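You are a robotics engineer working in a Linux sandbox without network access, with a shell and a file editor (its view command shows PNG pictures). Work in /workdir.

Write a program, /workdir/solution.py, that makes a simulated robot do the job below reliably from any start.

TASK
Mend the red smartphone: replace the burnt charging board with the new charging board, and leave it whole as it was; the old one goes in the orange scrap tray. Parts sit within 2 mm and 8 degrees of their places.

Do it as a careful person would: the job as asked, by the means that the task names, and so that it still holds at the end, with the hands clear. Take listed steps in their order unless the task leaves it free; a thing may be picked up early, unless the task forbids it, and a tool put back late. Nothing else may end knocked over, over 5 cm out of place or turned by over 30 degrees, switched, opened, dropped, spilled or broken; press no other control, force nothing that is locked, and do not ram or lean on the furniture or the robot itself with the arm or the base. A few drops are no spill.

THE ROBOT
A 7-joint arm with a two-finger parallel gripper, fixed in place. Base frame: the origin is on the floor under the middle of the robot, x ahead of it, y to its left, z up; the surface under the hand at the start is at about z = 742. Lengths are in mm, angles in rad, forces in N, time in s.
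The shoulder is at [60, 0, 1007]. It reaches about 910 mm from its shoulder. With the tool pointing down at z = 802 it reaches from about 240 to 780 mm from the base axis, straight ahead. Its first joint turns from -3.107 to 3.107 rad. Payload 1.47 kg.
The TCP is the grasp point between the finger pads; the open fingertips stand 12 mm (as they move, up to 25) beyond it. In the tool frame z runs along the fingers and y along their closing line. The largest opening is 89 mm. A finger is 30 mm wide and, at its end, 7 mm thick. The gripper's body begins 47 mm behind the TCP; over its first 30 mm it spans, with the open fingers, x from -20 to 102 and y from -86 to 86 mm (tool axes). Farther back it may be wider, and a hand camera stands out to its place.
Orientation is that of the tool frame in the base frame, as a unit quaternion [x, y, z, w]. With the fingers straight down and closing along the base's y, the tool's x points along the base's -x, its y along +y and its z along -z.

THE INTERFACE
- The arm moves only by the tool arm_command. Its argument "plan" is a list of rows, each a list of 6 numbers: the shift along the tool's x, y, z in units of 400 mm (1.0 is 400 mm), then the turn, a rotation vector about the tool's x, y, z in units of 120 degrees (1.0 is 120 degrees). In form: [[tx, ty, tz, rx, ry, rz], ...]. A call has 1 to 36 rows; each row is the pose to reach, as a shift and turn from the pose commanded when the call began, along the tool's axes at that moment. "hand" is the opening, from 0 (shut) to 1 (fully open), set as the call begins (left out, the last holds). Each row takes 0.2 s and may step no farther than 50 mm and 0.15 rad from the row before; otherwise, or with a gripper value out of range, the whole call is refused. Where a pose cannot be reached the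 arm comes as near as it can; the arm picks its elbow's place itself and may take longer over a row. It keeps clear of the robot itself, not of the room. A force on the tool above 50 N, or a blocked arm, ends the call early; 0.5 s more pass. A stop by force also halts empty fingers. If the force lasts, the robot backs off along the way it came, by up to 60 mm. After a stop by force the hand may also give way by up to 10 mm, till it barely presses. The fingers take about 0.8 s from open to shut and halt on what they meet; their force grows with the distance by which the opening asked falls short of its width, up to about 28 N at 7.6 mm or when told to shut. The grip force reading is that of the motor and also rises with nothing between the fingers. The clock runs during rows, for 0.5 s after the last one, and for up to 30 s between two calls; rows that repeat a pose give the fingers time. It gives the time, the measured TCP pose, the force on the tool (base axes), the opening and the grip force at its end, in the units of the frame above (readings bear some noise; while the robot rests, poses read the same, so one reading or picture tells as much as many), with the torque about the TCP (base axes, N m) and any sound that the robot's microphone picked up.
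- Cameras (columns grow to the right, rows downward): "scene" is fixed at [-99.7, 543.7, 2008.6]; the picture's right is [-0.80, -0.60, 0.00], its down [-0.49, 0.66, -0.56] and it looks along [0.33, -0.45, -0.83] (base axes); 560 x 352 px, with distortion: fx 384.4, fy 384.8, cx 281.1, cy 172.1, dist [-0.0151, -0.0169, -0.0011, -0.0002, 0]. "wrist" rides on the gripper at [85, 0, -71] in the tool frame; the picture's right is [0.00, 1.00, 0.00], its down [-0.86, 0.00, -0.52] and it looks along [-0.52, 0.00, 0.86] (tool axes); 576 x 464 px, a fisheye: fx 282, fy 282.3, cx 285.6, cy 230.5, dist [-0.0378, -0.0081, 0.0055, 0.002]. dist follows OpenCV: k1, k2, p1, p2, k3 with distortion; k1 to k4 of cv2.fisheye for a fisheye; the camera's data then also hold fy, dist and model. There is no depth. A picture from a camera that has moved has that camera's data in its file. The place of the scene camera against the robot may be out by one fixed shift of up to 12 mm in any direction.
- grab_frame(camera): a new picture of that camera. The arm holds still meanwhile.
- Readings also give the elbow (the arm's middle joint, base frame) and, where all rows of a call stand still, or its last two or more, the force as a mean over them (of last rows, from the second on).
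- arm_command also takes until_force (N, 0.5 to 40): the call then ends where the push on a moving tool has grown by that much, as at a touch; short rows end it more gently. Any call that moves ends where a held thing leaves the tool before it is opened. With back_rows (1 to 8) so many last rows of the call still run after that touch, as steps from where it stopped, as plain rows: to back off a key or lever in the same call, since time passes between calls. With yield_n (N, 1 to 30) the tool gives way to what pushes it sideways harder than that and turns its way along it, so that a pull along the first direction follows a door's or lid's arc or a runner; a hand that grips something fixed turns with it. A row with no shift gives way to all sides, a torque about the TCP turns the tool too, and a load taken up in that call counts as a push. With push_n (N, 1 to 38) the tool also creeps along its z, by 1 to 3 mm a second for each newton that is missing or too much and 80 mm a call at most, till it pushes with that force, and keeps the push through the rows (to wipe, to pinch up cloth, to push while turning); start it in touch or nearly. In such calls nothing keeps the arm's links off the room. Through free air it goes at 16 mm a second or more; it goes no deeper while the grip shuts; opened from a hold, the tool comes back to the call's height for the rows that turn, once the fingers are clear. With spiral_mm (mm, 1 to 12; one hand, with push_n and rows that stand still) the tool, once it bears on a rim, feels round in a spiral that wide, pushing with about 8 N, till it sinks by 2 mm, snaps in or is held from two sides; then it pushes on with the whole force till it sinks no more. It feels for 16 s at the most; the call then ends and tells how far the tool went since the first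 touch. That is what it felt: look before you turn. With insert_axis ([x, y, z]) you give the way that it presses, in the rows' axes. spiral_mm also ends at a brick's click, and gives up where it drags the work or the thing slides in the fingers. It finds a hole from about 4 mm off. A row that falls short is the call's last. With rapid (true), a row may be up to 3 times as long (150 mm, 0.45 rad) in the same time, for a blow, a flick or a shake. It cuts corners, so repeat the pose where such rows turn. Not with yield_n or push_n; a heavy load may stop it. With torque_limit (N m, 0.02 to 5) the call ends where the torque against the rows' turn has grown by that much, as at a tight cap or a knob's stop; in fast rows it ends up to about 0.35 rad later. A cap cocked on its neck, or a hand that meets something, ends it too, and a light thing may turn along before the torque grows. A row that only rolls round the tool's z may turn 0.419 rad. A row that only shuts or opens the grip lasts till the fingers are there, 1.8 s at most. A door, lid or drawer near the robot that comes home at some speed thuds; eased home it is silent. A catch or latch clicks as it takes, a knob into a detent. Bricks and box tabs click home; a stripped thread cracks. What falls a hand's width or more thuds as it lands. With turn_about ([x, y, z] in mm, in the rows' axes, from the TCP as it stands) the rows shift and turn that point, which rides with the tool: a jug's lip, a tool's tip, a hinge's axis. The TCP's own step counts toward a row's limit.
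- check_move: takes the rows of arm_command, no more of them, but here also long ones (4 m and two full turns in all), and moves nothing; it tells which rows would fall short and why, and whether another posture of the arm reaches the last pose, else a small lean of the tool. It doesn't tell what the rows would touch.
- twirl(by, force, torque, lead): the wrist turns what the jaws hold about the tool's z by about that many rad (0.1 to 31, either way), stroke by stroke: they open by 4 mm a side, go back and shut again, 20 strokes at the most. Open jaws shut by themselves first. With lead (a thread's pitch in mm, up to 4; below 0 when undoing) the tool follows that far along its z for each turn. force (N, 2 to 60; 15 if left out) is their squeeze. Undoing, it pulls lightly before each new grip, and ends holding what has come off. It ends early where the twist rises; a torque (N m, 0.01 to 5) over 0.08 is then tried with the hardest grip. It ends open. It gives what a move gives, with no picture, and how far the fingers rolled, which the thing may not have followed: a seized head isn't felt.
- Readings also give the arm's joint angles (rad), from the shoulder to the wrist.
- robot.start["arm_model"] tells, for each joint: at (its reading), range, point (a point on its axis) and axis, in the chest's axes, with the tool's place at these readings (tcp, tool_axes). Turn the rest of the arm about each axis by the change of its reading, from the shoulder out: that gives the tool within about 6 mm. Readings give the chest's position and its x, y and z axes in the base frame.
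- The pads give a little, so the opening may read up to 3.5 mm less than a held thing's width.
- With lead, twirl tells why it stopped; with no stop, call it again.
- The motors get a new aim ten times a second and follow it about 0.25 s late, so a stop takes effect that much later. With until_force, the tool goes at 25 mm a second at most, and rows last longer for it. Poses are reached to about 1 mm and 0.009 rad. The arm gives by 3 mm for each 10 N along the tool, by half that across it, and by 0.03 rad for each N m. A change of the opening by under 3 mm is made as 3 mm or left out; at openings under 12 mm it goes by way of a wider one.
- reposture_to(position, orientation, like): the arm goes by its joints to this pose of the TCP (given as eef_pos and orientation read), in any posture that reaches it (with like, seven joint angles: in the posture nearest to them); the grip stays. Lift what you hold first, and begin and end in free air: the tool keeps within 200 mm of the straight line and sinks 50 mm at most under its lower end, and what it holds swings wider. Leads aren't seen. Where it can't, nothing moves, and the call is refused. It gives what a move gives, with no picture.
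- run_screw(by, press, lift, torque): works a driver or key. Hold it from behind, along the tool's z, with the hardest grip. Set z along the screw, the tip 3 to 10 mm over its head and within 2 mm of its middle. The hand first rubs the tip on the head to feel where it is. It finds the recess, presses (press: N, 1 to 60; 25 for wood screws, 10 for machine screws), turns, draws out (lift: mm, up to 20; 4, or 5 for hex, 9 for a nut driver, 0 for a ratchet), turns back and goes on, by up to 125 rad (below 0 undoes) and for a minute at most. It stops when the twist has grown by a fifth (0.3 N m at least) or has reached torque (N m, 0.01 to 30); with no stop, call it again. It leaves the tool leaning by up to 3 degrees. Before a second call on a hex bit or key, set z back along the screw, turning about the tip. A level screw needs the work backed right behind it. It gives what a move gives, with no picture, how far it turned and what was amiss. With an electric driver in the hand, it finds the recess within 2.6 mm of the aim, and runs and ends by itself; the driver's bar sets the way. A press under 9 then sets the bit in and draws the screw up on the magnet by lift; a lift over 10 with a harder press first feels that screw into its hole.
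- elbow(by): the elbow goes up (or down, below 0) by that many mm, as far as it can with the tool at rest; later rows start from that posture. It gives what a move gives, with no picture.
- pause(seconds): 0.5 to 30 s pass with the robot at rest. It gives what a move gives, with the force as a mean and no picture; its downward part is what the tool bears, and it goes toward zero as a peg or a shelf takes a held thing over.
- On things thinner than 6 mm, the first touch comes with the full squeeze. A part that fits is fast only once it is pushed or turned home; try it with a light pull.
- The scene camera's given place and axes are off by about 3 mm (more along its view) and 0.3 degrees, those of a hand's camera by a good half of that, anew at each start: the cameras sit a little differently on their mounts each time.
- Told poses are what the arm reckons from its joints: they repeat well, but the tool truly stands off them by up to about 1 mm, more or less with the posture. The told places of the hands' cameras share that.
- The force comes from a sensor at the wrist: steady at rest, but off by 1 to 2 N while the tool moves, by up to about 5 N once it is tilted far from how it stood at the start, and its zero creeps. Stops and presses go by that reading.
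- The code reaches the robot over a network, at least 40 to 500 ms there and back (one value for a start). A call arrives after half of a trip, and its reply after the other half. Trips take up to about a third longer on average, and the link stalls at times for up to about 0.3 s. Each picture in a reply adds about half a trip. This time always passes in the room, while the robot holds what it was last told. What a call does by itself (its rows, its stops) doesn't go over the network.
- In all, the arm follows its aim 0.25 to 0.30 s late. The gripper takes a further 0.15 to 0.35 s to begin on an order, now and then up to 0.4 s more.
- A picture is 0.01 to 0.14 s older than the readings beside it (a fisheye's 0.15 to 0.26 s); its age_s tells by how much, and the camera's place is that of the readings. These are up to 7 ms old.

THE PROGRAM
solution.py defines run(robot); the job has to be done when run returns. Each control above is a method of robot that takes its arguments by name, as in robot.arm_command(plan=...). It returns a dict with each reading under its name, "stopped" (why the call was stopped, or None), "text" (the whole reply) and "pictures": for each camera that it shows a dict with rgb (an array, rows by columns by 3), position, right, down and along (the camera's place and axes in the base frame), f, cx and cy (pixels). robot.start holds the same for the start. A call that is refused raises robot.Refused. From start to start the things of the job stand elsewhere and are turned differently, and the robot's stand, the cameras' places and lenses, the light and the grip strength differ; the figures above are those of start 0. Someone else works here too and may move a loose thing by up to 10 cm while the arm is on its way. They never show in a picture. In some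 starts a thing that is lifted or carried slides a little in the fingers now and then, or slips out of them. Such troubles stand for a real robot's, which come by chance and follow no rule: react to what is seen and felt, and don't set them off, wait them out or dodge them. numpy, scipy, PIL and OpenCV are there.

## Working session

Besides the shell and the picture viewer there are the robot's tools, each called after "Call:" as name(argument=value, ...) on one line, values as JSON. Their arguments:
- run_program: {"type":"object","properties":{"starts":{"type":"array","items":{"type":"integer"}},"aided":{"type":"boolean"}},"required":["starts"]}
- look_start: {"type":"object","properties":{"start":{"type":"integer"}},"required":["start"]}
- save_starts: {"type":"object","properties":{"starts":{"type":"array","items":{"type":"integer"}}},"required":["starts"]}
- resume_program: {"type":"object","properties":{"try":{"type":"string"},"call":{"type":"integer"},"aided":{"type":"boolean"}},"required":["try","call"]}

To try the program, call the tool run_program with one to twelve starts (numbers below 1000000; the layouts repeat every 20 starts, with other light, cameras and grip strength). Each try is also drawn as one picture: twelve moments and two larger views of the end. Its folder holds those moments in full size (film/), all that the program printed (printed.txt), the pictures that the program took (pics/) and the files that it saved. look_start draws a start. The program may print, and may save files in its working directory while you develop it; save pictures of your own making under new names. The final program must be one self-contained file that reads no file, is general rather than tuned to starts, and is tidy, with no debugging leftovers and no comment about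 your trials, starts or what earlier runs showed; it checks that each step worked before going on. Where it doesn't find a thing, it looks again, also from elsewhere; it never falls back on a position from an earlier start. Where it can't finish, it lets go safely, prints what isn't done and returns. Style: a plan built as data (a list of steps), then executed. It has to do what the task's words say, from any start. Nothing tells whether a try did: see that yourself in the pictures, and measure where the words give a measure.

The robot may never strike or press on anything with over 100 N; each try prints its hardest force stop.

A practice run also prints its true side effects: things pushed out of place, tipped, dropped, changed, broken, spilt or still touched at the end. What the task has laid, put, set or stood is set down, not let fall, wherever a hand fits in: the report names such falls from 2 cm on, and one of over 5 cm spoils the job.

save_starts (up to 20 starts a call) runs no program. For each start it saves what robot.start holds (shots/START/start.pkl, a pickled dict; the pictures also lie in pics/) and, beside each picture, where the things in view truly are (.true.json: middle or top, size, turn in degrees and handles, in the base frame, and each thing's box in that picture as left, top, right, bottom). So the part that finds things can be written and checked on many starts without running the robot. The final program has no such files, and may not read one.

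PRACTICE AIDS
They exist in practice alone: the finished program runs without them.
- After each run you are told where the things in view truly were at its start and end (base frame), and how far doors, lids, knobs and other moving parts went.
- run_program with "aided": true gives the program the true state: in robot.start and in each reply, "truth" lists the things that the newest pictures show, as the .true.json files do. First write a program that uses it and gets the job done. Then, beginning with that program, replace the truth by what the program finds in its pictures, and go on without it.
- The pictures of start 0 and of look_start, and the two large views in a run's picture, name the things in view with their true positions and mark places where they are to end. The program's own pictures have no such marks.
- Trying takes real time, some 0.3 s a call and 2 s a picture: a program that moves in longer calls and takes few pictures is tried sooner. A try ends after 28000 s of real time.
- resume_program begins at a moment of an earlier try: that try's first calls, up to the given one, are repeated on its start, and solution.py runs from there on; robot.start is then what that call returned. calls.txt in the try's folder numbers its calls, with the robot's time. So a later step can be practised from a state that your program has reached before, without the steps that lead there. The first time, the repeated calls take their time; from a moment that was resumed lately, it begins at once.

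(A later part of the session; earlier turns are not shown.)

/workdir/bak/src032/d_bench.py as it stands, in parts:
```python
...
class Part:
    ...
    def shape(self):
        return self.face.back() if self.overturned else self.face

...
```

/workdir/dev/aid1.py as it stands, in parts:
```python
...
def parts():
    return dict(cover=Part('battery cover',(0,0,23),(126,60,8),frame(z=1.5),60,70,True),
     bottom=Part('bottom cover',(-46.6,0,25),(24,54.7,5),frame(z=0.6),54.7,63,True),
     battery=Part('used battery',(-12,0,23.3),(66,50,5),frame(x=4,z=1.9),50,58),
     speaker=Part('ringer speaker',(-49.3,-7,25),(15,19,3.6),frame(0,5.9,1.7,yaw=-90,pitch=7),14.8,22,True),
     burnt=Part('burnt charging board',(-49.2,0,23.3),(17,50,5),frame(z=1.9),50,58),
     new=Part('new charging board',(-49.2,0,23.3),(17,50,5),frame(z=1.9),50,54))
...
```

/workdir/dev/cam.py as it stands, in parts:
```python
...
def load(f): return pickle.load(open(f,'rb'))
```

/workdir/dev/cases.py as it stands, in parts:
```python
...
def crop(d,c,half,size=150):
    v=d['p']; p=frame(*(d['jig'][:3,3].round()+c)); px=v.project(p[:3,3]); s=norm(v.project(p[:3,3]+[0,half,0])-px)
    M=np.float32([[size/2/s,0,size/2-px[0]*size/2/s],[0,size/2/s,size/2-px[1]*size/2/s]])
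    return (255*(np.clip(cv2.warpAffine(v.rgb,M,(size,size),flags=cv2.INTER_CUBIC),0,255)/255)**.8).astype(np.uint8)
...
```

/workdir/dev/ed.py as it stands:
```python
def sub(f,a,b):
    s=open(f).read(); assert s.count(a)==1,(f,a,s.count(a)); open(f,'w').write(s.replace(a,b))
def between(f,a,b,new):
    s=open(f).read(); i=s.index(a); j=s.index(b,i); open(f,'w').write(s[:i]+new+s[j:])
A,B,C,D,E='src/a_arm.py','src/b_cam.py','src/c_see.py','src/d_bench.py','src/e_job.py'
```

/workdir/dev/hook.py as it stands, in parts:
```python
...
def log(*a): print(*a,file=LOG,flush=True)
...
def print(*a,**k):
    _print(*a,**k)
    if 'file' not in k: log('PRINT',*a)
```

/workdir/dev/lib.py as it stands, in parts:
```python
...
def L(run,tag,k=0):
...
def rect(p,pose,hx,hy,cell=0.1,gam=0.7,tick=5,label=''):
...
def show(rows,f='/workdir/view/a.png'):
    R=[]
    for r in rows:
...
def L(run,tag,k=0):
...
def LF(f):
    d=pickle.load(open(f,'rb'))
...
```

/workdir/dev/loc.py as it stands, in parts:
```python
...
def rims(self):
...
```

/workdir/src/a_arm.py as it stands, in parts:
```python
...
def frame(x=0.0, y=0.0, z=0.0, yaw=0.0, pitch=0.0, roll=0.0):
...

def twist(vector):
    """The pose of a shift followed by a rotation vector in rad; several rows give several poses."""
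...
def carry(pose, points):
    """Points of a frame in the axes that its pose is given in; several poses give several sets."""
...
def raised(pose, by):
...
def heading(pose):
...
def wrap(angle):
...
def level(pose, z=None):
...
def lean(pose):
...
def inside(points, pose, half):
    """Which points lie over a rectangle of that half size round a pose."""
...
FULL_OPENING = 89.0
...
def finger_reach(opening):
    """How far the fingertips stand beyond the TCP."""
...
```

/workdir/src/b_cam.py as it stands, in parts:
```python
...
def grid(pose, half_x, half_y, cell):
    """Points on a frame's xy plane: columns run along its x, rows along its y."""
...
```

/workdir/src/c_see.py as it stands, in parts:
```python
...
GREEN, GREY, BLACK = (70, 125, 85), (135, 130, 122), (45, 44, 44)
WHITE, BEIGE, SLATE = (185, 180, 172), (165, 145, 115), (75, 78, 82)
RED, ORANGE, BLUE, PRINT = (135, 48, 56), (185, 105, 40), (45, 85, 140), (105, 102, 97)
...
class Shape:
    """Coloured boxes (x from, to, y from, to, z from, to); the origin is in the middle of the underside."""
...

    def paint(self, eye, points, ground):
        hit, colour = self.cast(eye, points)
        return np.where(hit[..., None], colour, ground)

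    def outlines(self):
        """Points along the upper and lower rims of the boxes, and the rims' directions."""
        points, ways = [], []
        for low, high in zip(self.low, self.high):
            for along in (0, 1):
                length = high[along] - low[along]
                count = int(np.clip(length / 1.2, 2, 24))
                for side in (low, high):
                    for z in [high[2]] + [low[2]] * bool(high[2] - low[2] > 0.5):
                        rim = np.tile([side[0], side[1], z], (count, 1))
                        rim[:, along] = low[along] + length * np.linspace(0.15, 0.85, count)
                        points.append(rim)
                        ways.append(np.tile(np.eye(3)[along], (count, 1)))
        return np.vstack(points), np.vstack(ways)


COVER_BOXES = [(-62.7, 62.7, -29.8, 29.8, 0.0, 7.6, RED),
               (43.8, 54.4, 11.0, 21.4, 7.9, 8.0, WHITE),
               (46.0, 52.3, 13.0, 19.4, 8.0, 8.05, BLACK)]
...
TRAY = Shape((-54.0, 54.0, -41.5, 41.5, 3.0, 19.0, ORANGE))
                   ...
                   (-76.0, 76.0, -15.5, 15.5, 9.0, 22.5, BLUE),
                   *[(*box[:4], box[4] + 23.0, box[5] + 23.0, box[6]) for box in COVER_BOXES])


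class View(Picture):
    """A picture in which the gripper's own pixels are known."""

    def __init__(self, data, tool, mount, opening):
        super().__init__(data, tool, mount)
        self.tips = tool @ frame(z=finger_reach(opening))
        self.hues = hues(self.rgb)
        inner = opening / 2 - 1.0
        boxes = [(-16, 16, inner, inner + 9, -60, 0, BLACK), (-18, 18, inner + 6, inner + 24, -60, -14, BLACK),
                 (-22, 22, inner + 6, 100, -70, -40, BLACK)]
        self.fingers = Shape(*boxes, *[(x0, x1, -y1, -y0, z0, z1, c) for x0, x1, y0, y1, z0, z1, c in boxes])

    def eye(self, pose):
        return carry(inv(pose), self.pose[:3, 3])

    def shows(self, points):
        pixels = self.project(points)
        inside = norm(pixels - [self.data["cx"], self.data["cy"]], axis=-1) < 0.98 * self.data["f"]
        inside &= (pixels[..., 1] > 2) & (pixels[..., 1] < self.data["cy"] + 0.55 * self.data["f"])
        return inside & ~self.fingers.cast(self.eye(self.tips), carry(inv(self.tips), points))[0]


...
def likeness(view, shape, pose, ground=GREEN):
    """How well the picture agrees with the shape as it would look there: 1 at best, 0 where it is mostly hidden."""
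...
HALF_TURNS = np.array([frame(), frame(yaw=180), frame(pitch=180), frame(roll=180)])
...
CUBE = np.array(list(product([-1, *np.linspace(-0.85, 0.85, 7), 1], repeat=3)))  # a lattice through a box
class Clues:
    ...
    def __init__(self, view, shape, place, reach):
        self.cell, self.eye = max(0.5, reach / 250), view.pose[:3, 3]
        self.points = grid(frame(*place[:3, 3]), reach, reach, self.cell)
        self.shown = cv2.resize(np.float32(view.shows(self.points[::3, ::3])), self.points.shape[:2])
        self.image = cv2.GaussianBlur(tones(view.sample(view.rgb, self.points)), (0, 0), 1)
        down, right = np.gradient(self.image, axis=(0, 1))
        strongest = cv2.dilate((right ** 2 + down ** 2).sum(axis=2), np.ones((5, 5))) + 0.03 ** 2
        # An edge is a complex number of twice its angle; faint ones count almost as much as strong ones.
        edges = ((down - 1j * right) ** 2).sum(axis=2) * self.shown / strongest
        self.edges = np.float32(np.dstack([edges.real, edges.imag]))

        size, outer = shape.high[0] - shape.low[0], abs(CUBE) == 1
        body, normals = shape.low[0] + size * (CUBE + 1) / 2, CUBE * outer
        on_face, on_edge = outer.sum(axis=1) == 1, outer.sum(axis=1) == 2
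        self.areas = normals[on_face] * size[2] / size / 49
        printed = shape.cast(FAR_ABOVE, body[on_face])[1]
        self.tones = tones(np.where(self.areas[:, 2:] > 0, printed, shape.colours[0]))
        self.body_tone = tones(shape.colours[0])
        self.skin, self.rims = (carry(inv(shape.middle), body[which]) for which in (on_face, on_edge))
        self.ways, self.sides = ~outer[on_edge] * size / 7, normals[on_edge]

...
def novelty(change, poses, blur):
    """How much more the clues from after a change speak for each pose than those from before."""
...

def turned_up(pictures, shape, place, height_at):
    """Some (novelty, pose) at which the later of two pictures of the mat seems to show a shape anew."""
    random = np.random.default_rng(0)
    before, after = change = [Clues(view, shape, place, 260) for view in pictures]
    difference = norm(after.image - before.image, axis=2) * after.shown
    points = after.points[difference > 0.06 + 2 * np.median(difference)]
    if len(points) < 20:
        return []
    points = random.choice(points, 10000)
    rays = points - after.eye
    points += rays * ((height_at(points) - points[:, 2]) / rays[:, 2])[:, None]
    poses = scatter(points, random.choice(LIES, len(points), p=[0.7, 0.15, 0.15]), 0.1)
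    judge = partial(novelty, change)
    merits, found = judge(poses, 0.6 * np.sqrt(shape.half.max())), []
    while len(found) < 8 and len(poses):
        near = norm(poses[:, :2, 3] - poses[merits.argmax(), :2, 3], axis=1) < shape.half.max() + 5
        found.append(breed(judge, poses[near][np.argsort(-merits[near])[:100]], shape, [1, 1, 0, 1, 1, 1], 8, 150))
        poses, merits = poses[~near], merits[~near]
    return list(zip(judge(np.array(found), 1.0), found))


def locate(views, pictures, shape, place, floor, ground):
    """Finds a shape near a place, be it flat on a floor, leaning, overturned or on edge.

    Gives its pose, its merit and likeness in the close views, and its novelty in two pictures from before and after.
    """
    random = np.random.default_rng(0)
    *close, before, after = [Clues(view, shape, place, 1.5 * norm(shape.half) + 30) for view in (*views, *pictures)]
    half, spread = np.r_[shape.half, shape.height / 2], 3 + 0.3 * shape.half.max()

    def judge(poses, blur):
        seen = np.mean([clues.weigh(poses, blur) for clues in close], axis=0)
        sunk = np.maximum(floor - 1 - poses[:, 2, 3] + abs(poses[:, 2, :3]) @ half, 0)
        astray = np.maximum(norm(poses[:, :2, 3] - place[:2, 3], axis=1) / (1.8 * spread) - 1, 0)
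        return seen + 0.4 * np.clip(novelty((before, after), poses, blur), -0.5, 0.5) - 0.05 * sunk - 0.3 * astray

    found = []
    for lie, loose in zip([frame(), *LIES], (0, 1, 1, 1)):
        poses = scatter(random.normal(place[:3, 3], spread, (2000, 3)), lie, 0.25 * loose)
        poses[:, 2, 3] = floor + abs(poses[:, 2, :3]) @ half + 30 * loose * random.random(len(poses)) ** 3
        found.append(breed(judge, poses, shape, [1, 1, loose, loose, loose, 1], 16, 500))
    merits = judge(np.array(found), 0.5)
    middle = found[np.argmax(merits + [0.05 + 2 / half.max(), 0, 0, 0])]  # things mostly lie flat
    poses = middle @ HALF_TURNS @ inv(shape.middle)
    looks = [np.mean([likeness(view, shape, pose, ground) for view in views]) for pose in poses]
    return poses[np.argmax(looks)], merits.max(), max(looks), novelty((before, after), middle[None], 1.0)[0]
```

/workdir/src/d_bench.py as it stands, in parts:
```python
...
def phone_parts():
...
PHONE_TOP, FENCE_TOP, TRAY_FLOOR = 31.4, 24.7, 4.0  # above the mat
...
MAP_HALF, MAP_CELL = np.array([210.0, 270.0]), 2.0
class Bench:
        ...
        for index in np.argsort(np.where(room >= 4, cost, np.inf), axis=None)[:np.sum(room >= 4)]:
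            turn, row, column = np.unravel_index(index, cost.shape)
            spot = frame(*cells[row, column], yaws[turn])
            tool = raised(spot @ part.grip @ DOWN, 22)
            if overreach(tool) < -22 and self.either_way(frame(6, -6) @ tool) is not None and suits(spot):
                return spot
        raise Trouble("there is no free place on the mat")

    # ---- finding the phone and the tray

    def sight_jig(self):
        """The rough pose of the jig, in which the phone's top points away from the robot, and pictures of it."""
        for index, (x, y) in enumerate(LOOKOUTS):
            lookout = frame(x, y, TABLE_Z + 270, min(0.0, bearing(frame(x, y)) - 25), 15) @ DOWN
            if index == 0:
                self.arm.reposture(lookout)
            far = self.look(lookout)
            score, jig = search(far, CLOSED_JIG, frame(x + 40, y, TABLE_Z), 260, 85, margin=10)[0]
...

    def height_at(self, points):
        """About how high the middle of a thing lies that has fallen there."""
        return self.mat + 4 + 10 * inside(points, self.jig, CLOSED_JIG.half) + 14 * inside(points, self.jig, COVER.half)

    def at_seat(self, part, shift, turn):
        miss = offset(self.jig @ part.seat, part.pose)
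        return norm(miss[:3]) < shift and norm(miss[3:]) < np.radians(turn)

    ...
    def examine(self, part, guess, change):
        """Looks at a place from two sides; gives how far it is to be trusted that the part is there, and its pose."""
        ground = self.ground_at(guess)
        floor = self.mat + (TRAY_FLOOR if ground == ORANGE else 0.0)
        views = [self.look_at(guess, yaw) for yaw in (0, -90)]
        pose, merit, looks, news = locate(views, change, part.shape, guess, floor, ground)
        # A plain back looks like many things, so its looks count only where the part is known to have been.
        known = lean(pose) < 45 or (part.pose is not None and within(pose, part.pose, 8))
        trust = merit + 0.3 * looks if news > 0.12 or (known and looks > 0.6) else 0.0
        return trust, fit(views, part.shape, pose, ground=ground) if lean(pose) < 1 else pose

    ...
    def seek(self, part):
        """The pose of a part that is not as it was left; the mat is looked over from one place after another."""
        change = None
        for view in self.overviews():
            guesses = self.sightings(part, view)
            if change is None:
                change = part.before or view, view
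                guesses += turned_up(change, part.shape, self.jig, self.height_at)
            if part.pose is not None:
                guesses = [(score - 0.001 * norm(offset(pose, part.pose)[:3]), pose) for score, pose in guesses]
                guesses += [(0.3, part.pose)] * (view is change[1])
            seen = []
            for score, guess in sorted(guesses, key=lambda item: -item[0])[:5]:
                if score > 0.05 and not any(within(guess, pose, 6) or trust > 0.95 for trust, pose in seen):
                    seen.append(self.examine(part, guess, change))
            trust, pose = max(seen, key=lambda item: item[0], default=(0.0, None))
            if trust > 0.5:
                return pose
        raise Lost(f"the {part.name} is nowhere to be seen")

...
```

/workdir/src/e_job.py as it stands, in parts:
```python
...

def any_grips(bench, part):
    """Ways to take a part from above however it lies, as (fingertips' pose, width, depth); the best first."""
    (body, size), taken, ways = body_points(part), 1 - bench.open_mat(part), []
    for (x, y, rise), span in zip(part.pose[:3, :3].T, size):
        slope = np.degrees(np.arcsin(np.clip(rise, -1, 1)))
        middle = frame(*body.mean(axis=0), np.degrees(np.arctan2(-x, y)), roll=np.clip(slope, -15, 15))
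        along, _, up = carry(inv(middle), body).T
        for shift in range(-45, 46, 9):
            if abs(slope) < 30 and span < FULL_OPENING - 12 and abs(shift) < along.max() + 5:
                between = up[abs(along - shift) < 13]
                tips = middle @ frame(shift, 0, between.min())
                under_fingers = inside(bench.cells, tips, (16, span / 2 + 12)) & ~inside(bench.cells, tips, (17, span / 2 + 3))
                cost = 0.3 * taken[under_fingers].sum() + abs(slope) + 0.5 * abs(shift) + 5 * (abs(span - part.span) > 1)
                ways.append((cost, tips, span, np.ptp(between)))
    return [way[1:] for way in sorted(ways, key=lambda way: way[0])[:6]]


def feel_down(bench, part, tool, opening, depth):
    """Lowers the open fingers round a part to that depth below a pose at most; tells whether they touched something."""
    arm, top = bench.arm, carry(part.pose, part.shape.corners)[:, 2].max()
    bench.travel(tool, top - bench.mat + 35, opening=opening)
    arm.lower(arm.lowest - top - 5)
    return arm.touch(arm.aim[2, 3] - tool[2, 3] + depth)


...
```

```bash
cd /workdir && cat dev/lib.py dev/cases.py dev/t_loc.py dev/res.py; ls runs/022*/ | head -80 | tr '\n' ' '; ls runs/035_start59 | tr '\n' ' ' | cut -c1-1500
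```

```text
import pickle,glob,sys,os,time
exec(''.join(open(f).read() for f in sorted(glob.glob('/workdir/src/[a-e]_*.py'))))
np.set_printoptions(precision=2,suppress=True,linewidth=180)
def L(run,tag,k=0):
    fs=sorted(glob.glob(f'/workdir/runs/{run}*/*{tag}.pkl')); d=pickle.load(open(fs[k],'rb')); d['p']=Picture(d['pic'],d['mount']); return d
def rect(p,pose,hx,hy,cell=0.1,gam=0.7,tick=5,label=''):
    pts=grid(pose,hx,hy,cell); px=p.project(pts).astype(np.float32)
    im=cv2.remap(p.rgb,px[...,0],px[...,1],cv2.INTER_CUBIC); im=np.clip(im/np.percentile(im,99.5),0,1)**gam*255; im=im.astype(np.uint8).copy()
    H,W=im.shape[:2]
    for x in range(-int(hx//tick)*tick,int(hx)+1,tick):
        for y in range(-int(hy//tick)*tick,int(hy)+1,tick):
            cv2.circle(im,(int(round(x/cell))+W//2,int(round(y/cell))+H//2),2 if x*y==0 else 1,(0,255,255),-1)
    cv2.putText(im,label,(4,14),0,.45,(255,255,0),1)
    return im
def show(rows,f='/workdir/view/a.png'):
    R=[]
    for r in rows:
        h=max(i.shape[0] for i in r); R.append(np.hstack([np.pad(i,((0,h-i.shape[0]),(0,4),(0,0))) for i in r]))
    w=max(i.shape[1] for i in R); cv2.imwrite(f,np.vstack([np.pad(i,((0,4),(0,w-i.shape[1]),(0,0))) for i in R])[:,:,::-1])
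def L(run,tag,k=0):
    fs=sorted(glob.glob(f'/workdir/runs/{run}*/{tag}*.pkl')); return LF(fs[k])
def LF(f):
    d=pickle.load(open(f,'rb'))
    if 'tool' not in d: d['tool']=d['pose']
    d['p']=View(d['pic'],d['tool'],d['mount'],d['w']); d['f']=f.split('/')[-1][:-4]; return d
SH=dict(cover=COVER,bottom=BOTTOM_COVER,battery=BATTERY,speaker=SPEAKER,new=NEW_BOARD,burnt=BURNT_BOARD)
def off(a,b):
    o=offset(a,b); return np.r_[o[:3],np.degrees(o[3:])]
exec(open('lib.py').read())
import re
TN={'battery':'used battery','speaker':'ringer speaker','burnt board':'burnt charging board','new board':'new charging board'}
def cases(pat):
    out=[]
    for run in sorted(glob.glob(f'/workdir/runs/{pat}*')):
        fs={int(f.split('/')[-1][:3]):f for f in glob.glob(run+'/*.pkl')}; before=None; seen=[]
        for l in open(run+'/log.txt'):
            if l.startswith('=='): before=int(l.split()[-1])+1
            m=re.match(r'  CASE (\d+) ([a-z ]+) truth \[(.*)\] (\S+) (\S+)',l)
            if m:
                n=int(m[1]); c=np.array(m[3].split(),float); yaw,tilt=float(m[4]),float(m[5])
                if any(k==m[2] and norm(c-q)<3 and abs(t-tilt)<4 for k,q,t in seen): continue
                seen.append((m[2],c,tilt))
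                out.append(dict(run=run.split('/')[-1],n=n,name=m[2],c=c,yaw=yaw,tilt=tilt,before=fs[before],after=fs[n],close=[fs[k] for k in (n+1,n+2) if k in fs and 'examine' in fs[k]]))
    return out
def crop(d,c,half,size=150):
    v=d['p']; p=frame(*(d['jig'][:3,3].round()+c)); px=v.project(p[:3,3]); s=norm(v.project(p[:3,3]+[0,half,0])-px)
    M=np.float32([[size/2/s,0,size/2-px[0]*size/2/s],[0,size/2/s,size/2-px[1]*size/2/s]])
    return (255*(np.clip(cv2.warpAffine(v.rgb,M,(size,size),flags=cv2.INTER_CUBIC),0,255)/255)**.8).astype(np.uint8)
if __name__=='__main__':
    C=cases(sys.argv[1]); print(len(C))
    for i,k in enumerate(C): print(i,k['run'][-3:],k['n'],k['name'],k['c'].astype(int),int(k['yaw']),int(k['tilt']),end=' | ')
    sel=[int(a) for a in sys.argv[2:]]; rows=[]
    for i in sel:
        k=C[i]; h=max(32,1.35*phone_parts()[k['name']].shape.half.max())
        r=[crop(LF(f),k['c'],h,190) for f in [k['after']]+k['close']]
        while len(r)<3: r.append(r[0]*0)
        cv2.putText(r[0],f"{i} {k['name']} {int(k['tilt'])}",(3,14),0,.5,(255,255,0),1); rows.append(r)
    if rows: show([sum(rows[i:i+3],[]) for i in range(0,len(rows),3)])
exec(open('cases.py').read().split("if __name__")[0])
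from multiprocessing import Pool
cv2.setNumThreads(1)
P=phone_parts(); pat=os.environ.get('RUNS','033'); C=[(i,k) for i,k in enumerate(cases(pat)) if len(k['close'])==2]
sel=[int(a) for a in sys.argv[1:] if a.isdigit()]
if sel: C=[c for c in C if c[0] in sel]
def one(a):
    i,k=a; ds=[LF(f) for f in k['close']]; jig=ds[0]['jig']; s=P[k['name']].shape; c=jig[:3,3].round()+k['c']; c[2]=jig[2,3]+k['c'][2]
    r=np.random.default_rng(i); t0=time.time(); vs=[d['p'] for d in ds]
    tr=ds[0]['tray']; g=GREY if within(frame(*c),jig,CLOSED_JIG.half) else ORANGE if within(frame(*c),tr,TRAY.half-5) else GREEN
    pose,lk,news=locate(vs,[LF(k[x])['p'] for x in ('before','after')],s,frame(*(c[:2]+r.normal(size=2)*3),jig[2,3]+10),jig[2,3]+4*(g==ORANGE),g); m=np.mean([Clues(v,s,pose,90).weigh((pose@s.middle)[None],.5)[0] for v in vs]); M=round(m,2); lk=round(lk,2)
    e=carry(pose,(0,0,s.height/2))-c; flat=min(k['tilt'],180-k['tilt'])<1 and k['c'][2]<6.5; gotflat=min(lean(pose),180-lean(pose))<.1
    bad=norm(e)>3.5 or abs(lean(pose)-k['tilt'])>10 or flat!=gotflat or (k['tilt']<45 and abs(wrap(heading(pose)-k['yaw']))>6)
    return bad,f"{i} {k['name']} t{int(k['tilt'])}->{lean(pose):.0f} e{e.round().astype(int)} yaw{wrap(heading(pose)-k['yaw']):.0f} m{M} lk{lk} news {news:.2f}",m,time.time()-t0,news
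R=Pool(2).map(one,C)
for b,t,m,_,g in R:
    if b or sel or g<.3: print('BAD' if b else '',t)
print(len(R),'bad',sum(r[0] for r in R),'merit ok',np.percentile([r[2] for r in R if not r[0]],[0,10,50]),'time',np.mean([r[3] for r in R]).round(1))


def restore(robot,f):
    robot=Spy(robot); d=pickle.load(open(f,'rb')); b=Bench(robot); G['bench']=b
    b.mount,b.jig,b.tray=d['mount'],d['jig'],d['tray']
    b.cells=grid(b.jig,*MAP_HALF,MAP_CELL); n=b.cells.shape[:2]
    b.free=np.unpackbits(d['free'])[:n[0]*n[1]].reshape(n).astype(bool); b.bare=b.free.copy()
    if d.get('bare') is not None: b.bare=np.unpackbits(d['bare'])[:n[0]*n[1]].reshape(n).astype(bool)
    for k,v in d['P'].items():
        p=b.parts[k]; p.pose,p.held,p.seated,p.square=v[:4]
        if p.held is not None: b.arm.load=b.arm.width
    return b
01_cover0_10.pkl 02_cover0_85.pkl 03_cover90_10.pkl 04_cover90_85.pkl 05_cover180_10.pkl 06_cover180_85.pkl 07_cover270_10.pkl 08_cover270_85.pkl 09_bottom0_10.pkl 10_bottom0_85.pkl 11_bottom90_10.pkl 12_bottom90_85.pkl 13_bottom180_10.pkl 14_bottom180_85.pkl 15_bottom270_10.pkl 16_bottom270_85.pkl 17_battery0_10.pkl 18_battery0_85.pkl 19_battery90_10.pkl 20_battery90_85.pkl 21_battery180_10.pkl 22_battery180_85.pkl 23_battery270_10.pkl 24_battery270_85.pkl 25_speaker0_10.pkl 26_speaker0_85.pkl 27_speaker90_10.pkl 28_speaker90_85.pkl 29_speaker180_10.pkl 30_speaker180_85.pkl 31_speaker270_10.pkl 32_speaker270_85.pkl 33_new0_10.pkl 34_new0_85.pkl 35_new90_10.pkl 36_new90_85.pkl 37_new180_10.pkl 38_new180_85.pkl 39_phone0_10.pkl 40_phone0_85.pkl 41_phone90_10.pkl 42_phone90_85.pkl 43_phone180_10.pkl 44_phone180_85.pkl 45_phone270_10.pkl 46_phone270_85.pkl calls.txt film film.png pics printed.txt solution.py 001_sight_jig_.pkl 002_sight_jig_.pkl 003_find_jig_.pkl 004_find_jig_.pkl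 005_find_jig_.pkl 006_find_jig_.pkl 007_find_jig_.pkl 008_find_jig_.pkl 009_look_over_.pkl 010_examine_.pkl 011_examine_.pkl 012_overviews_.pkl 013_examine_.pkl 014_examine_.pkl 015_look_over_.pkl 016_find_tray_.pkl 017_look_over_batterycover.pkl 018_lay_aside_batterycover.pkl 019_confirm_batterycover.pkl 020_look_over_bottomcover.pkl 021_lay_aside_bottomcover.pkl 022_confirm_bottomcover.pkl 023_look_over_battery.pkl 024_lay_aside_battery.pkl 025_confirm_battery.pkl 026_look_over_speaker.pkl 027_lay_aside_speaker.pkl 028_confirm_speaker.pkl 029_look_over_burntboard.pkl 030_find_tray_burntboard.pkl 031_find_tray_burntboard.pkl 032_confirm_burntboard.pkl 033_look_over_newboard.pkl 034_look_over_newboard.pkl 035_examine_newboard.pkl 036_examine_newboard.pkl 037_examine_newboard.pkl 038_examine_newboard.pkl 039_lay_aside_newboard.pkl 040_confirm_newboard.pkl 041_confirm_newboard.pkl 042_slide_in_hand_newboard.pkl 043_confirm_newboard.pkl 044_look_over_speaker.pkl 045_confirm_speaker.pkl 046_confirm_speaker.pkl 047_look_over_speaker.pkl 048_examine_speaker.pkl 049_examine_speaker.pkl 050_confirm_speaker.pkl 051_slide_in_hand_speaker.pkl 052_confirm_speaker.pkl 053_look_over_battery.pkl 054_confirm_battery.pkl 055_confirm_battery.pkl 056_look_over_battery.pkl 057_examine_battery.pkl 058_examine_battery.pkl 059_confirm_battery.pkl 060_look_over_battery.pkl 061_examine_battery.pkl 062_examine_battery.pkl 063_co
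```

```bash
cd /workdir/dev && cat > /tmp/v.py <<'E'
exec(open('lib.py').read())
d=L('035_start59','033_look'); jig=d['jig']
d2=L('035_start59','042_slide'); d3=L('035_start59','062_exam'); d4=L('035_start59','043_conf')
def T(d,pose,hx,hy,c,tick): return rect(d['p'],pose,hx,hy,c,tick=tick)
d5=L('035_start59','009_look')
show([[T(d,raised(jig,24),95,55,.2,10),T(d5,raised(jig,6),130,170,.62,20)],[(np.clip(d3['p'].rgb/255,0,1)**.75*255).astype(np.uint8),(np.clip(d4['p'].rgb/255,0,1)**.75*255).astype(np.uint8)]])
E
python3 /tmp/v.py
```

```text
(no output)
```

View /workdir/view/a.png

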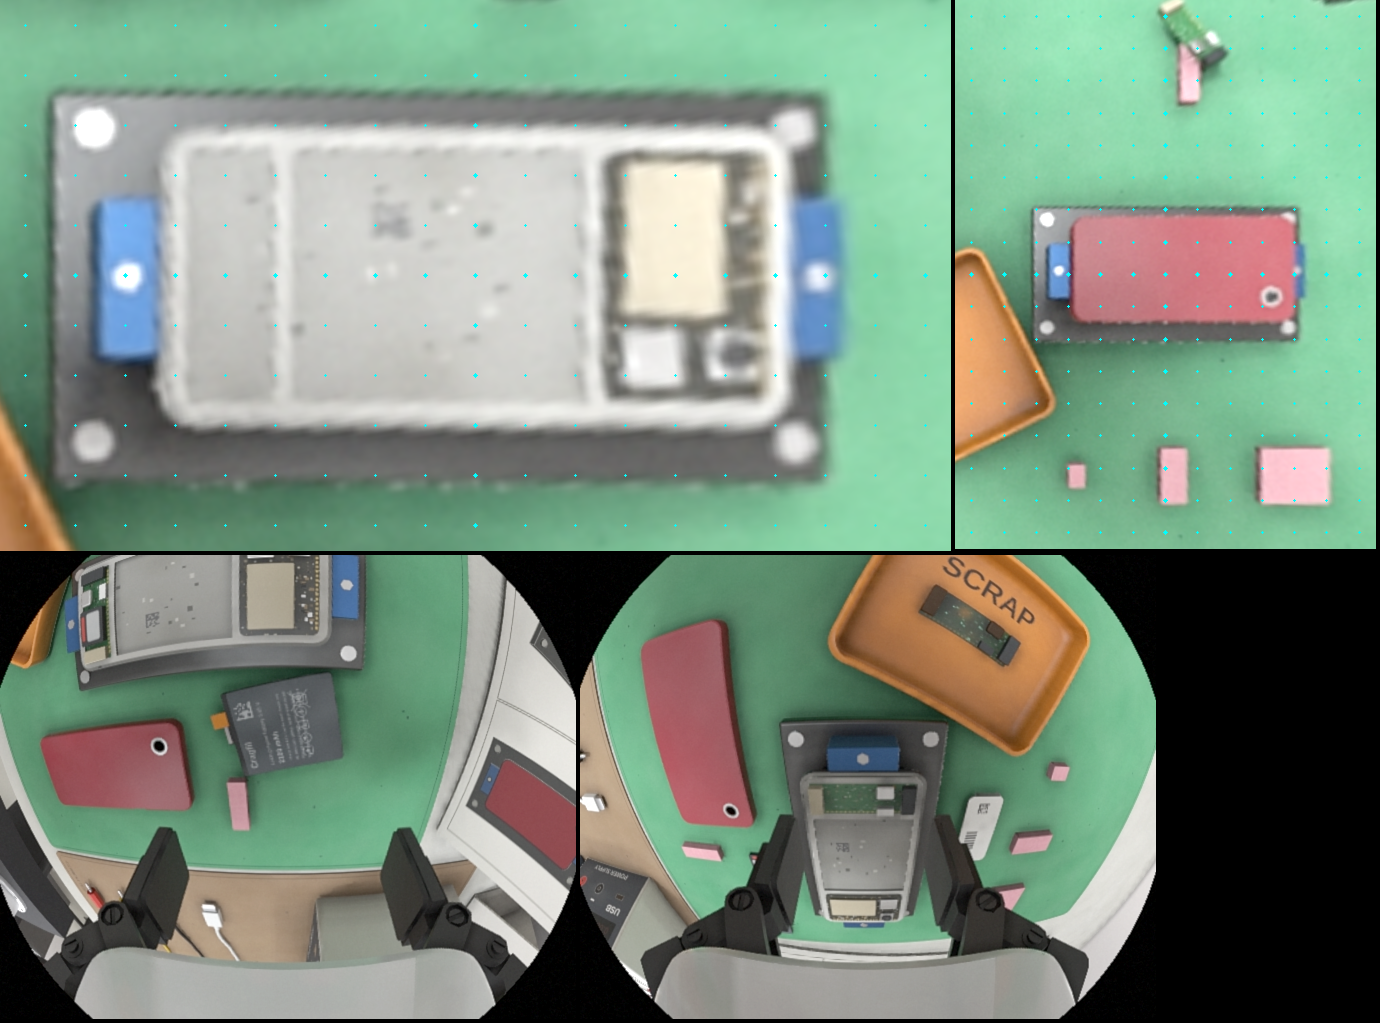

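```bash
cd /workdir && grep -n -E 'stand_on_edge|tip_over' runs/034_start138/moves.txt | cut -d: -f2- | cut -c1-150 | head -24; cd dev; cat > /tmp/v.py <<'E'
exec(open('cases.py').read().split("if __name__")[0])
r=[]
for t,c in (('107',(118,-122,2)),('108',(118,-122,2)),('112',(142,-122,9)),('113',(142,-122,9)),('118',(116,-122,9)),('119',(116,-122,9)),('125',(116,-122,9)),('126',(116,-122,9))):
    d=L('034_start138',t); r.append(crop(d,np.array(c,float),35,170))
show([r])
E
python3 /tmp/v.py
```

```text
532 1381.0 travel/stand_on_edge 13 [ 117.9 -121.8   64.4] -180 F [0.2, 0.5, 0.0] w 22.7 
533 1383.6 travel/stand_on_edge 9 [  98.2 -122.3   64.5] -180 F [-0.1, -0.2, -1.1] w 22.7 
534 1386.0 lower/stand_on_edge 8 [  97.9 -122.2   34.6] -180 F [-0.5, -0.3, -1.2] w 22.7 
535 1388.5 touch/stand_on_edge 10 [  98.3 -122.    25.4] -180 F [-0.1, 0.0, -0.3] w 22.7 stopped in row 9: the force on the tool changed by as much as
536 1390.1 touch/stand_on_edge 4 [  98.2 -122.1   25.3] -180 F [0.71, 0.36, 2.03] w 22.7 
537 1391.2 settle/stand_on_edge 1 [  98.2 -122.    25.4] -180 F [0.1, 0.2, -0.2] w 22.7 
539 1395.4 travel/stand_on_edge 5 [  97.9 -122.6   76.1] -180 F [-0.4, 0.1, -0.9] w 14.9 
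540 1398.7 travel/stand_on_edge 9 [ 118.  -121.6   75.9] -180 F [0.1, 0.0, -0.2] w 14.9 
541 1402.5 travel/stand_on_edge 15 [ 117.3 -121.6   75.6] -62 F [0.5, 0.3, -0.5] w 14.9 
542 1405.1 travel/stand_on_edge 9 [ 117.2 -121.9   75.6] 0 F [0.2, 0.2, 0.0] w 14.9 
543 1407.7 travel/stand_on_edge 5 [ 118.5 -122.1   75.6] 0 F [0.2, -0.6, -1.0] w 14.9 
544 1415.2 touch/stand_on_edge 33 [ 117.5 -121.6   29.1] 0 F [-0.1, -0.6, -0.2] w 14.9 stopped in row 33: the force on the tool changed by as much as 
545 1416.7 touch/stand_on_edge 4 [ 117.5 -121.6   29.1] 0 F [0.65, -0.42, 2.32] w 14.9 
546 1417.9 ease/stand_on_edge 2 [ 117.6 -121.6   29.1] 0 F [0.2, -0.7, 2.0] w 14.9 
548 1421.7 let_go/stand_on_edge 4 [ 117.6 -121.7   40.4] 0 F [0.0, 0.0, -0.9] w 21.9 
```

View /workdir/view/a.png

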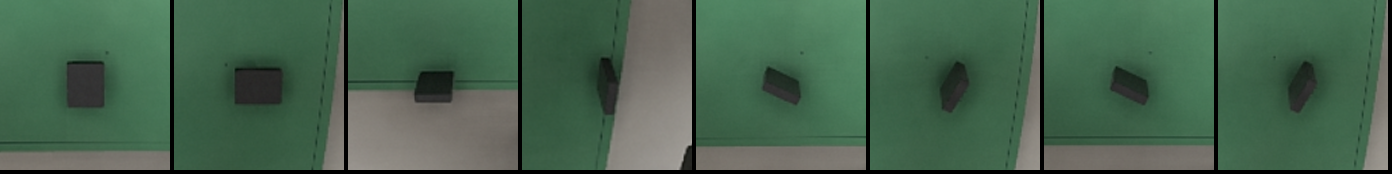

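```bash
cd /workdir && grep -h examine runs/035_start54/log.txt runs/034_start138/log.txt | head -6; grep -h examine runs/033_start120/log.txt | head -3; python3 - <<'E'
exec(open('dev/ed.py').read())
sub(C,'''    def paint(self, eye, points, ground):''','''    def relief(self, points, margin=0.0):
        """The height of its top at the points' x and y, or minus infinity beside it."""
        flat = points[..., None, :2]
        over = np.all((flat > self.low[:, :2] - margin) & (flat < self.high[:, :2] + margin), axis=-1)
        return np.where(over, self.high[:, 2], -np.inf).max(axis=-1)

    def paint(self, eye, points, ground):''')
sub(C,'''        on_face, on_edge = outer.sum(axis=1) == 1, outer.sum(axis=1) == 2
''','''        body[:, 2] += (shape.relief(body, 0.7) - shape.high[0, 2]) * (CUBE[:, 2] + 1) / 2
        on_face, on_edge = outer.sum(axis=1) == 1, outer.sum(axis=1) == 2
''')
E
cat > dev/t_ex.py <<'E'
# offline: every logged examine whose guess was near the truth
exec(open('lib.py').read())
import re
from multiprocessing import Pool
cv2.setNumThreads(1)
def ex_cases(pats):
    out=[]
    for run in sorted(sum([glob.glob(f'/workdir/runs/{p}*') for p in pats],[])):
        fs={int(f.split('/')[-1][:3]):f for f in glob.glob(run+'/*.pkl')}; before=None; seen=[]; name='new board'
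        for l in open(run+'/log.txt'):
            if l.startswith('=='): before=int(l.split()[-1])+1; name=re.match(r'== (.*) \w+ call',l)[1]
            m=re.match(r'  examine (\d+) \d+ \[.*?\] \[(.*?)\] -> \[(.*?)\] truth \[(.*)\] (\S+) (\S+)',l)
            if m:
                n=int(m[1]); g=np.array(m[2].split(),float); c=np.array(m[4].split(),float); yaw,tilt=float(m[5]),float(m[6])
                if norm((g-c)[:2])>22 or any(k==name and norm(c-q)<4 and abs(t-tilt)<4 for k,q,t in seen): continue
                seen.append((name,c,tilt)); after=max(k for k in fs if k<n and 'look_over' in fs[k])
                out.append(dict(run=run.split('/')[-1],n=n,name=name,c=c,g=g,yaw=yaw,tilt=tilt,before=fs[before or after],after=fs[after],close=[fs[n-1],fs[n]]))
    return out
class Fake(Bench):
    def __init__(b,d):
        b.parts=phone_parts(); b.mount,b.jig,b.tray=d['mount'],d['jig'],d['tray']; b.cells=grid(b.jig,*MAP_HALF,MAP_CELL); n=b.cells.shape[:2]
        b.free,b.bare=(np.unpackbits(d[k])[:n[0]*n[1]].reshape(n).astype(bool) for k in ('free','bare'))
        for k,v in d['P'].items(): p=b.parts[k]; p.pose,p.held,p.seated,p.square=v[:4]
def one(a):
    i,k=a; ds=[LF(f) for f in k['close']]; b=Fake(ds[1]); p=b.parts[k['name']]; s=p.shape; jig=b.jig
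    c=jig[:3,3].round()+k['c']; c[2]=jig[2,3]+k['c'][2]; it=iter(ds); b.look_at=lambda *a,**k:next(it)['p']
    t0=time.time(); trust,pose=b.examine(p,jig@frame(*k['g']),[LF(k[x])['p'] for x in ('before','after')])
    e=carry(pose,(0,0,s.height/2))-c; flat=min(k['tilt'],180-k['tilt'])<1 and k['c'][2]<6.5; gotflat=min(lean(pose),180-lean(pose))<.1
    bad=norm(e)>3.5 or abs(lean(pose)-k['tilt'])>10 or flat!=gotflat or (k['tilt']<45 and abs(wrap(heading(pose)-k['yaw']))>6) or trust<.5
    return bad,f"{i} {k['run'][2:3]}{k['run'][9:]}/{k['n']} {k['name']} z{k['c'][2]:.0f} t{int(k['tilt'])}->{lean(pose):.0f} e{e.round().astype(int)} yaw{wrap(heading(pose)-k['yaw']):.0f} trust{trust:.2f}",pose,k
if __name__=='__main__':
    C=list(enumerate(ex_cases(os.environ.get('RUNS','034 035').split()))); sel=[int(a) for a in sys.argv[1:]]
    R=Pool(2).map(one,[c for c in C if not sel or c[0] in sel],1)
    for r in R:
        if r[0] or sel: print('BAD' if r[0] else '',r[1])
    print(len(R),'bad',sum(r[0] for r in R))
    if not sel: pickle.dump(R,open('/tmp/ex.pkl','wb'))
E
cd dev; time python3 t_ex.py
```

```text
  examine 11 0 [54, 5, -5] [  -3.3 -162.     0. ] -> [  10.23 -165.91    2.5    -3.13    0.  ] truth [  -2. -161.    2.] -6.0 0
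  examine 14 0 [56, 5, -8] [  -2.47 -162.07    0.  ] -> [  17.01 -165.7     2.5    -4.39    0.  ] truth [  -2. -161.    2.] -6.0 0
  examine 18 0 [53, 5, -7] [  -3.15 -160.34    0.  ] -> [  16.89 -165.79    2.5    -4.07    0.  ] truth [  -2. -161.    2.] -6.0 0
  examine 21 79 [56, 75, -15] [  -2.4  -161.24    0.  ] -> [  -1.85 -162.49    2.5    -6.58    0.  ] truth [  -2. -161.    2.] -6.0 0
  examine 55 157 [128, 93, 80] [ 13.2 -92.4   0. ] -> [ 14.3  -92.34   1.8   -1.11   0.  ] truth [ 14. -91.   2.] -1.0 0
  examine 63 176 [150, 86, 65] [  74.07 -104.29    0.  ] -> [  78.99 -104.8     2.3    -6.97    0.  ] truth [  74. -103.    2.] -6.0 0
  examine 11 [88, 10] [-115.64 -144.71    0.     30.      0.  ] -> [-115.79 -145.74    0.     32.23    0.  ]  truth [-116. -145.    2.] 32.0 0
  examine 37  [-75.01 -72.81   0.   -27.76   0.  ] -> None  truth [-76. -70.   2.] -28.0 180
  examine 40  [ -85.83 -104.84    0.    -26.76    0.  ] -> None OVER truth [ -87. -102.    2.] -27.0 180
BAD 10 4123/85 speaker z32 t126->178 e[ 3  4 -6] yaw-180 trust1.40
BAD 12 4123/92 speaker z28 t166->177 e[ 0 -1 -2] yaw-180 trust1.30
BAD 18 4138/47 battery cover z4 t0->4 e[0 0 2] yaw-0 trust1.45
BAD 23 4138/81 speaker z27 t3->0 e[ 10  -2 -25] yaw6 trust0.00
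BAD 24 4138/92 speaker z29 t171->16 e[0 0 1] yaw-0 trust1.04
BAD 25 4138/98 speaker z28 t172->19 e[0 0 1] yaw2 trust1.00
BAD 49 559/11 new board z8 t13->0 e[ 1 -1 -6] yaw-3 trust0.76
56 bad 7
real	5m9.963s
user	9m54.870s
sys	0m11.460s
```

```bash
cd /workdir && python3 - <<'E'
exec(open('dev/ed.py').read())
sub(C,'''class View(Picture):''','''OPEN_JIG = Shape((-82.0, 82.0, -41.0, 41.0, 0.0, 9.0, BLACK),
                 (-76.0, 76.0, -15.5, 15.5, 9.0, 23.3, BLUE),
                 (-62.7, 62.7, -29.8, 29.8, 15.0, 23.3, GREY),
                 (25.0, 59.0, -25.0, 25.0, 23.3, 28.0, BEIGE),  # the main board; the rest are fences round the bays
                 *[(x, x + 3.0, -27.0, 27.0, 23.3, 24.7, WHITE) for x in (-60.6, -40.0, 22.0)],
                 *[(-60.0, 60.0, y, y + 1.6, 23.3, 24.7, WHITE) for y in (-27.0, 25.4)])
TRAY_WALLS = Shape((-55.0, 55.0, -42.5, 42.5, 0.0, 4.0, ORANGE),
                   *[(x, x + 4.0, -42.5, 42.5, 0.0, 20.0, ORANGE) for x in (-55.0, 51.0)],
                   *[(-55.0, 55.0, y, y + 4.0, 0.0, 20.0, ORANGE) for y in (-42.5, 38.5)])


class View(Picture):''')
sub(C,'''for box in COVER_BOXES])


OPEN_JIG''','''for box in COVER_BOXES])
OPEN_JIG''')
sub(C,'def turned_up(pictures, shape, place, height_at):','def turned_up(pictures, shape, place, floor_at):')
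sub(C,'((height_at(points) - points[:, 2])','((floor_at(points) + 4 - points[:, 2])')
sub(C,'def locate(views, pictures, shape, place, floor, ground):','def locate(views, pictures, shape, place, floor_at, ground):')
sub(C,'''        sunk = np.maximum(floor - 1 - poses[:, 2, 3] + abs(poses[:, 2, :3]) @ half, 0)
''','''        body = carry(poses, close[0].rims[::3])
        sunk = np.clip((floor_at(body) - 1 - body[..., 2]).max(axis=1), 0, 10)
''')
sub(C,'''poses[:, 2, 3] = floor + abs(poses[:, 2, :3]) @ half + 30 * loose * random.random(len(poses)) ** 3''','''poses[:, 2, 3] = floor_at(poses[:, :3, 3]) + abs(poses[:, 2, :3]) @ half
        poses[:, 2, 3] += 20 * loose * random.random(len(poses)) ** 3''')
sub(C,'''    merits = judge(np.array(found), 0.5)
''','''    merits = judge(np.array(found), 0.5)
    if os.environ.get('V'): print(merits, [(int(lean(m)), int(m[2,3]-floor_at(m[:3,3])), int(100*max(np.mean([likeness(v, shape, m@h@inv(shape.middle), ground) for v in views]) for h in HALF_TURNS))) for m in found[:2]])
''')
between(D,'    def height_at(self, points):','    def at_seat','')
sub(D,'''    # ---- finding the phone and the tray
''','''    def relief(self, but, margin, clutter=0.0):
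        """A function for the height of what is known to stand under some points, but for one part.

        Things are taken as wider by a margin, and unknown ones on the mat as standing as high as the clutter.
        """
        points = grid(self.jig, *MAP_HALF, 1.0)
        heights = self.mat + clutter * cv2.resize(np.float32(~self.bare), points.shape[1::-1]).round()
        things = [(self.jig, OPEN_JIG)] + [(part.pose, part.shape) for part in self.parts.values()
                                           if part is not but and part.pose is not None]
        if self.tray is not None:
            heights[inside(points, self.tray, TRAY.half)] = self.mat
            things.append((self.tray, TRAY_WALLS))
        for pose, shape in things:
            near = inside(points, pose, shape.half + 3)
            top = shape.relief(carry(inv(level(pose)), points[near]), margin)
            heights[near] = np.maximum(heights[near], carry(pose, shape.corners)[:, 2].min() + top)

        def under(places):
            cell = np.clip(carry(inv(self.jig), places)[..., :2] + MAP_HALF, 0, 2 * MAP_HALF).round().astype(int)
            return heights[cell[..., 1], cell[..., 0]]

        return under

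    # ---- finding the phone and the tray
''')
sub(D,'''        floor = self.mat + (TRAY_FLOOR if ground == ORANGE else 0.0)
''','')
sub(D,'part.shape, guess, floor, ground)','part.shape, guess, self.relief(part, -2.0), ground)')
sub(D,'self.jig, self.height_at)','self.jig, self.relief(part, 4.0))')
E
cd dev; python3 - <<'E'
import pickle
R=pickle.load(open('/tmp/ex.pkl','rb'))
print([r[1].split()[0] for r in R if 'new board' in r[1]])
E
V=1 python3 t_ex.py 49 50 0 1 23 24 12 18 10
```

```text
['0', '2', '4', '8', '14', '16', '31', '32', '33', '34', '36', '37', '38', '39', '40', '41', '44', '47', '48', '49']
[0.89 0.97 0.25 0.97] [(0, 4, 87), (2, 5, 86)]
[1.04 1.05 1.05 1.05] [(179, 1, 83), (177, 2, 83)]
[0.55 0.6  0.6  0.59] [(0, 1, 62), (161, 7, -9)]
[0.83 1.   1.   0.99] [(179, 3, 19), (163, 4, 11)]
[1.29 1.33 1.33 1.33] [(0, 1, 94), (10, 2, 92)]
[0.6  0.6  0.42 0.28] [(0, 2, 87), (2, 1, 87)]
[1.11 1.14 1.14 0.71] [(179, 1, 85), (178, 2, 86)]
[1.09 1.19 0.26 0.85] [(0, 4, 89), (4, 7, 88)]
[0.53 0.57 0.52 0.39] [(0, 2, 63), (14, 8, 73)]
 0 4120/11 new board z2 t0->0 e[0 0 0] yaw0 trust0.87
 1 4120/20 battery cover z4 t0->0 e[0 0 0] yaw0 trust1.23
BAD 10 4123/85 speaker z32 t126->180 e[ 3  4 -7] yaw0 trust1.40
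BAD 12 4123/92 speaker z28 t166->180 e[ 0 -1 -3] yaw1 trust1.30
BAD 18 4138/47 battery cover z4 t0->4 e[0 0 3] yaw0 trust1.45
BAD 23 4138/81 speaker z27 t3->0 e[0 0 0] yaw0 trust0.79
BAD 24 4138/92 speaker z29 t171->180 e[ 0  0 -2] yaw-3 trust1.06
BAD 49 559/11 new board z8 t13->0 e[ 1 -1 -6] yaw-3 trust0.76
 50 559/49 speaker z2 t0->0 e[ 1 -1  0] yaw-0 trust1.61
9 bad 6
```

```bash
cd /workdir && python3 - <<'E'
exec(open('dev/ed.py').read())
s=open(C).read(); i=s.index("    merits = judge(np.array(found), 0.5)")
open(C,'w').write(s[:i]+'''    merits = judge(np.array(found), 0.5)

    def right_way_round(middle):
        poses = middle @ HALF_TURNS @ inv(shape.middle)
        looks = [np.mean([likeness(view, shape, pose, ground) for view in views]) for pose in poses]
        return poses[np.argmax(looks)], max(looks)

    flat, loose = (right_way_round(found[index]) for index in (0, merits.argmax()))
    gain = merits.max() - merits[0] + 2 * max(loose[1] - flat[1], -0.03)
    pose, looks = loose if gain > 0.07 + 2 / half.max() else flat  # things mostly lie flat
    return pose, merits.max(), looks, novelty((before, after), (pose @ shape.middle)[None], 1.0)[0]
''')
between(E,'def any_grips(bench, part):','def feel_down','''def stances(part):
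    """Frames of the fingertips in a part's middle that close across it: upright, or leaning more or less as it does."""
    axes = part.pose[:3, :3].T
    for index, across in enumerate(axes):
        along = min(np.delete(axes, index, axis=0), key=lambda axis: abs(axis[2]))
        flat = np.cross((0, 0, 1), along)
        flat *= np.sign(flat @ across) / norm(flat)
        for share in (0.0, 0.4, 0.7, 1.0) if abs(across[2]) > 0.1 else (1.0,):
            x, y, rise = flat + share * (across - flat)
            roll = np.degrees(np.arctan2(rise, np.hypot(x, y)))
            if abs(across[2]) < 0.75 and abs(roll) < 32:
                yield frame(*(part.pose @ part.shape.middle)[:3, 3], np.degrees(np.arctan2(-x, y)), roll=roll), across


def finger_points(span, opening):
    """Points on the undersides and backs of the fingers, shut and open, in the frame of their tips."""
    lift, inner = finger_reach(span) - finger_reach(opening), (opening - span) / 2
    profile = [(-1, 0), (1.5, 0), (4, 0), (inner + 4, lift), (inner + 6.5, lift + 1), (inner + 11, 12), (inner + 18, 24)]
    return np.array([(x, side * (span / 2 + y), z) for x in range(-15, 16, 3) for side in (-1, 1) for y, z in profile])


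def any_grips(bench, part):
    """Ways to take a part however it lies, as (fingertips' pose, width, opening, depth of the hold); the best first."""
    floor_at, solid, ways = bench.relief(part, 1.0, CLUTTER), carry(part.pose, part.shape.solid()), []
    for stance, across in stances(part):
        points = carry(inv(stance), solid)
        for shift in range(-60, 61, 4):
            x, y, z = points[abs(points[:, 0] - shift) < 15].T
            if len(x) == 0 or np.ptp(y) > FULL_OPENING - 10:
                continue
            span, sides = np.ptp(y), (y < y.min() + 1, y > y.max() - 1)
            opening = span + (6 if lean(part.pose) % 179.5 < 0.5 else 9)
            # The fingers go down as far as they are free, and hardly below the part.
            levels = np.arange(min(z[side].max() for side in sides), z.min() - 1, -0.4)
            tips = stance @ frame(shift, y.min() + span / 2) @ twist(levels[:, None] * [0, 0, 1, 0, 0, 0])
            fingers = carry(tips, finger_points(span, opening))
            free = int(np.cumprod(np.all(fingers[..., 2] > floor_at(fingers) - 0.3, axis=1)).sum())
            hold = 0.4 * (free - 1)
            merit = (min(hold, 4.4) + 0.12 * min(np.ptp(x), 16) - 0.02 * abs(shift) - 0.02 * lean(stance)
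                     - 2 * norm(stance[:3, 1] - across) - 0.5 * (abs(span - part.span) > 1))
            if hold >= LEAST_HOLD:
                ways.append((merit, tips[free - 1], span, opening, hold))
    for _ in range(4):
        def novel_merit(way):
            return way[0] - sum(max(0.0, 2 - norm(way[1][:3, 3] - tried[:3, 3]) / 15)
                                for tried in part.tried if abs(way[1][:3, 1] @ tried[:3, 1]) > 0.8)
        if ways:
            way = max(ways, key=novel_merit)
            part.tried.append(way[1])
            yield way[1:]


''')
sub(C,'''    def outlines(self):''','''    def solid(self):
        """Points all through it, as if each box reached down to the underside."""
        low = self.low * [1, 1, 0]
        return (low[:, None] + (self.high - low)[:, None] * (CUBE + 1) / 2).reshape(-1, 3)

    def outlines(self):''')
E
grep -n "CUBE =" src/c_see.py
```

```text
234:CUBE = np.array(list(product([-1, *np.linspace(-0.85, 0.85, 7), 1], repeat=3)))  # a lattice through a box
```

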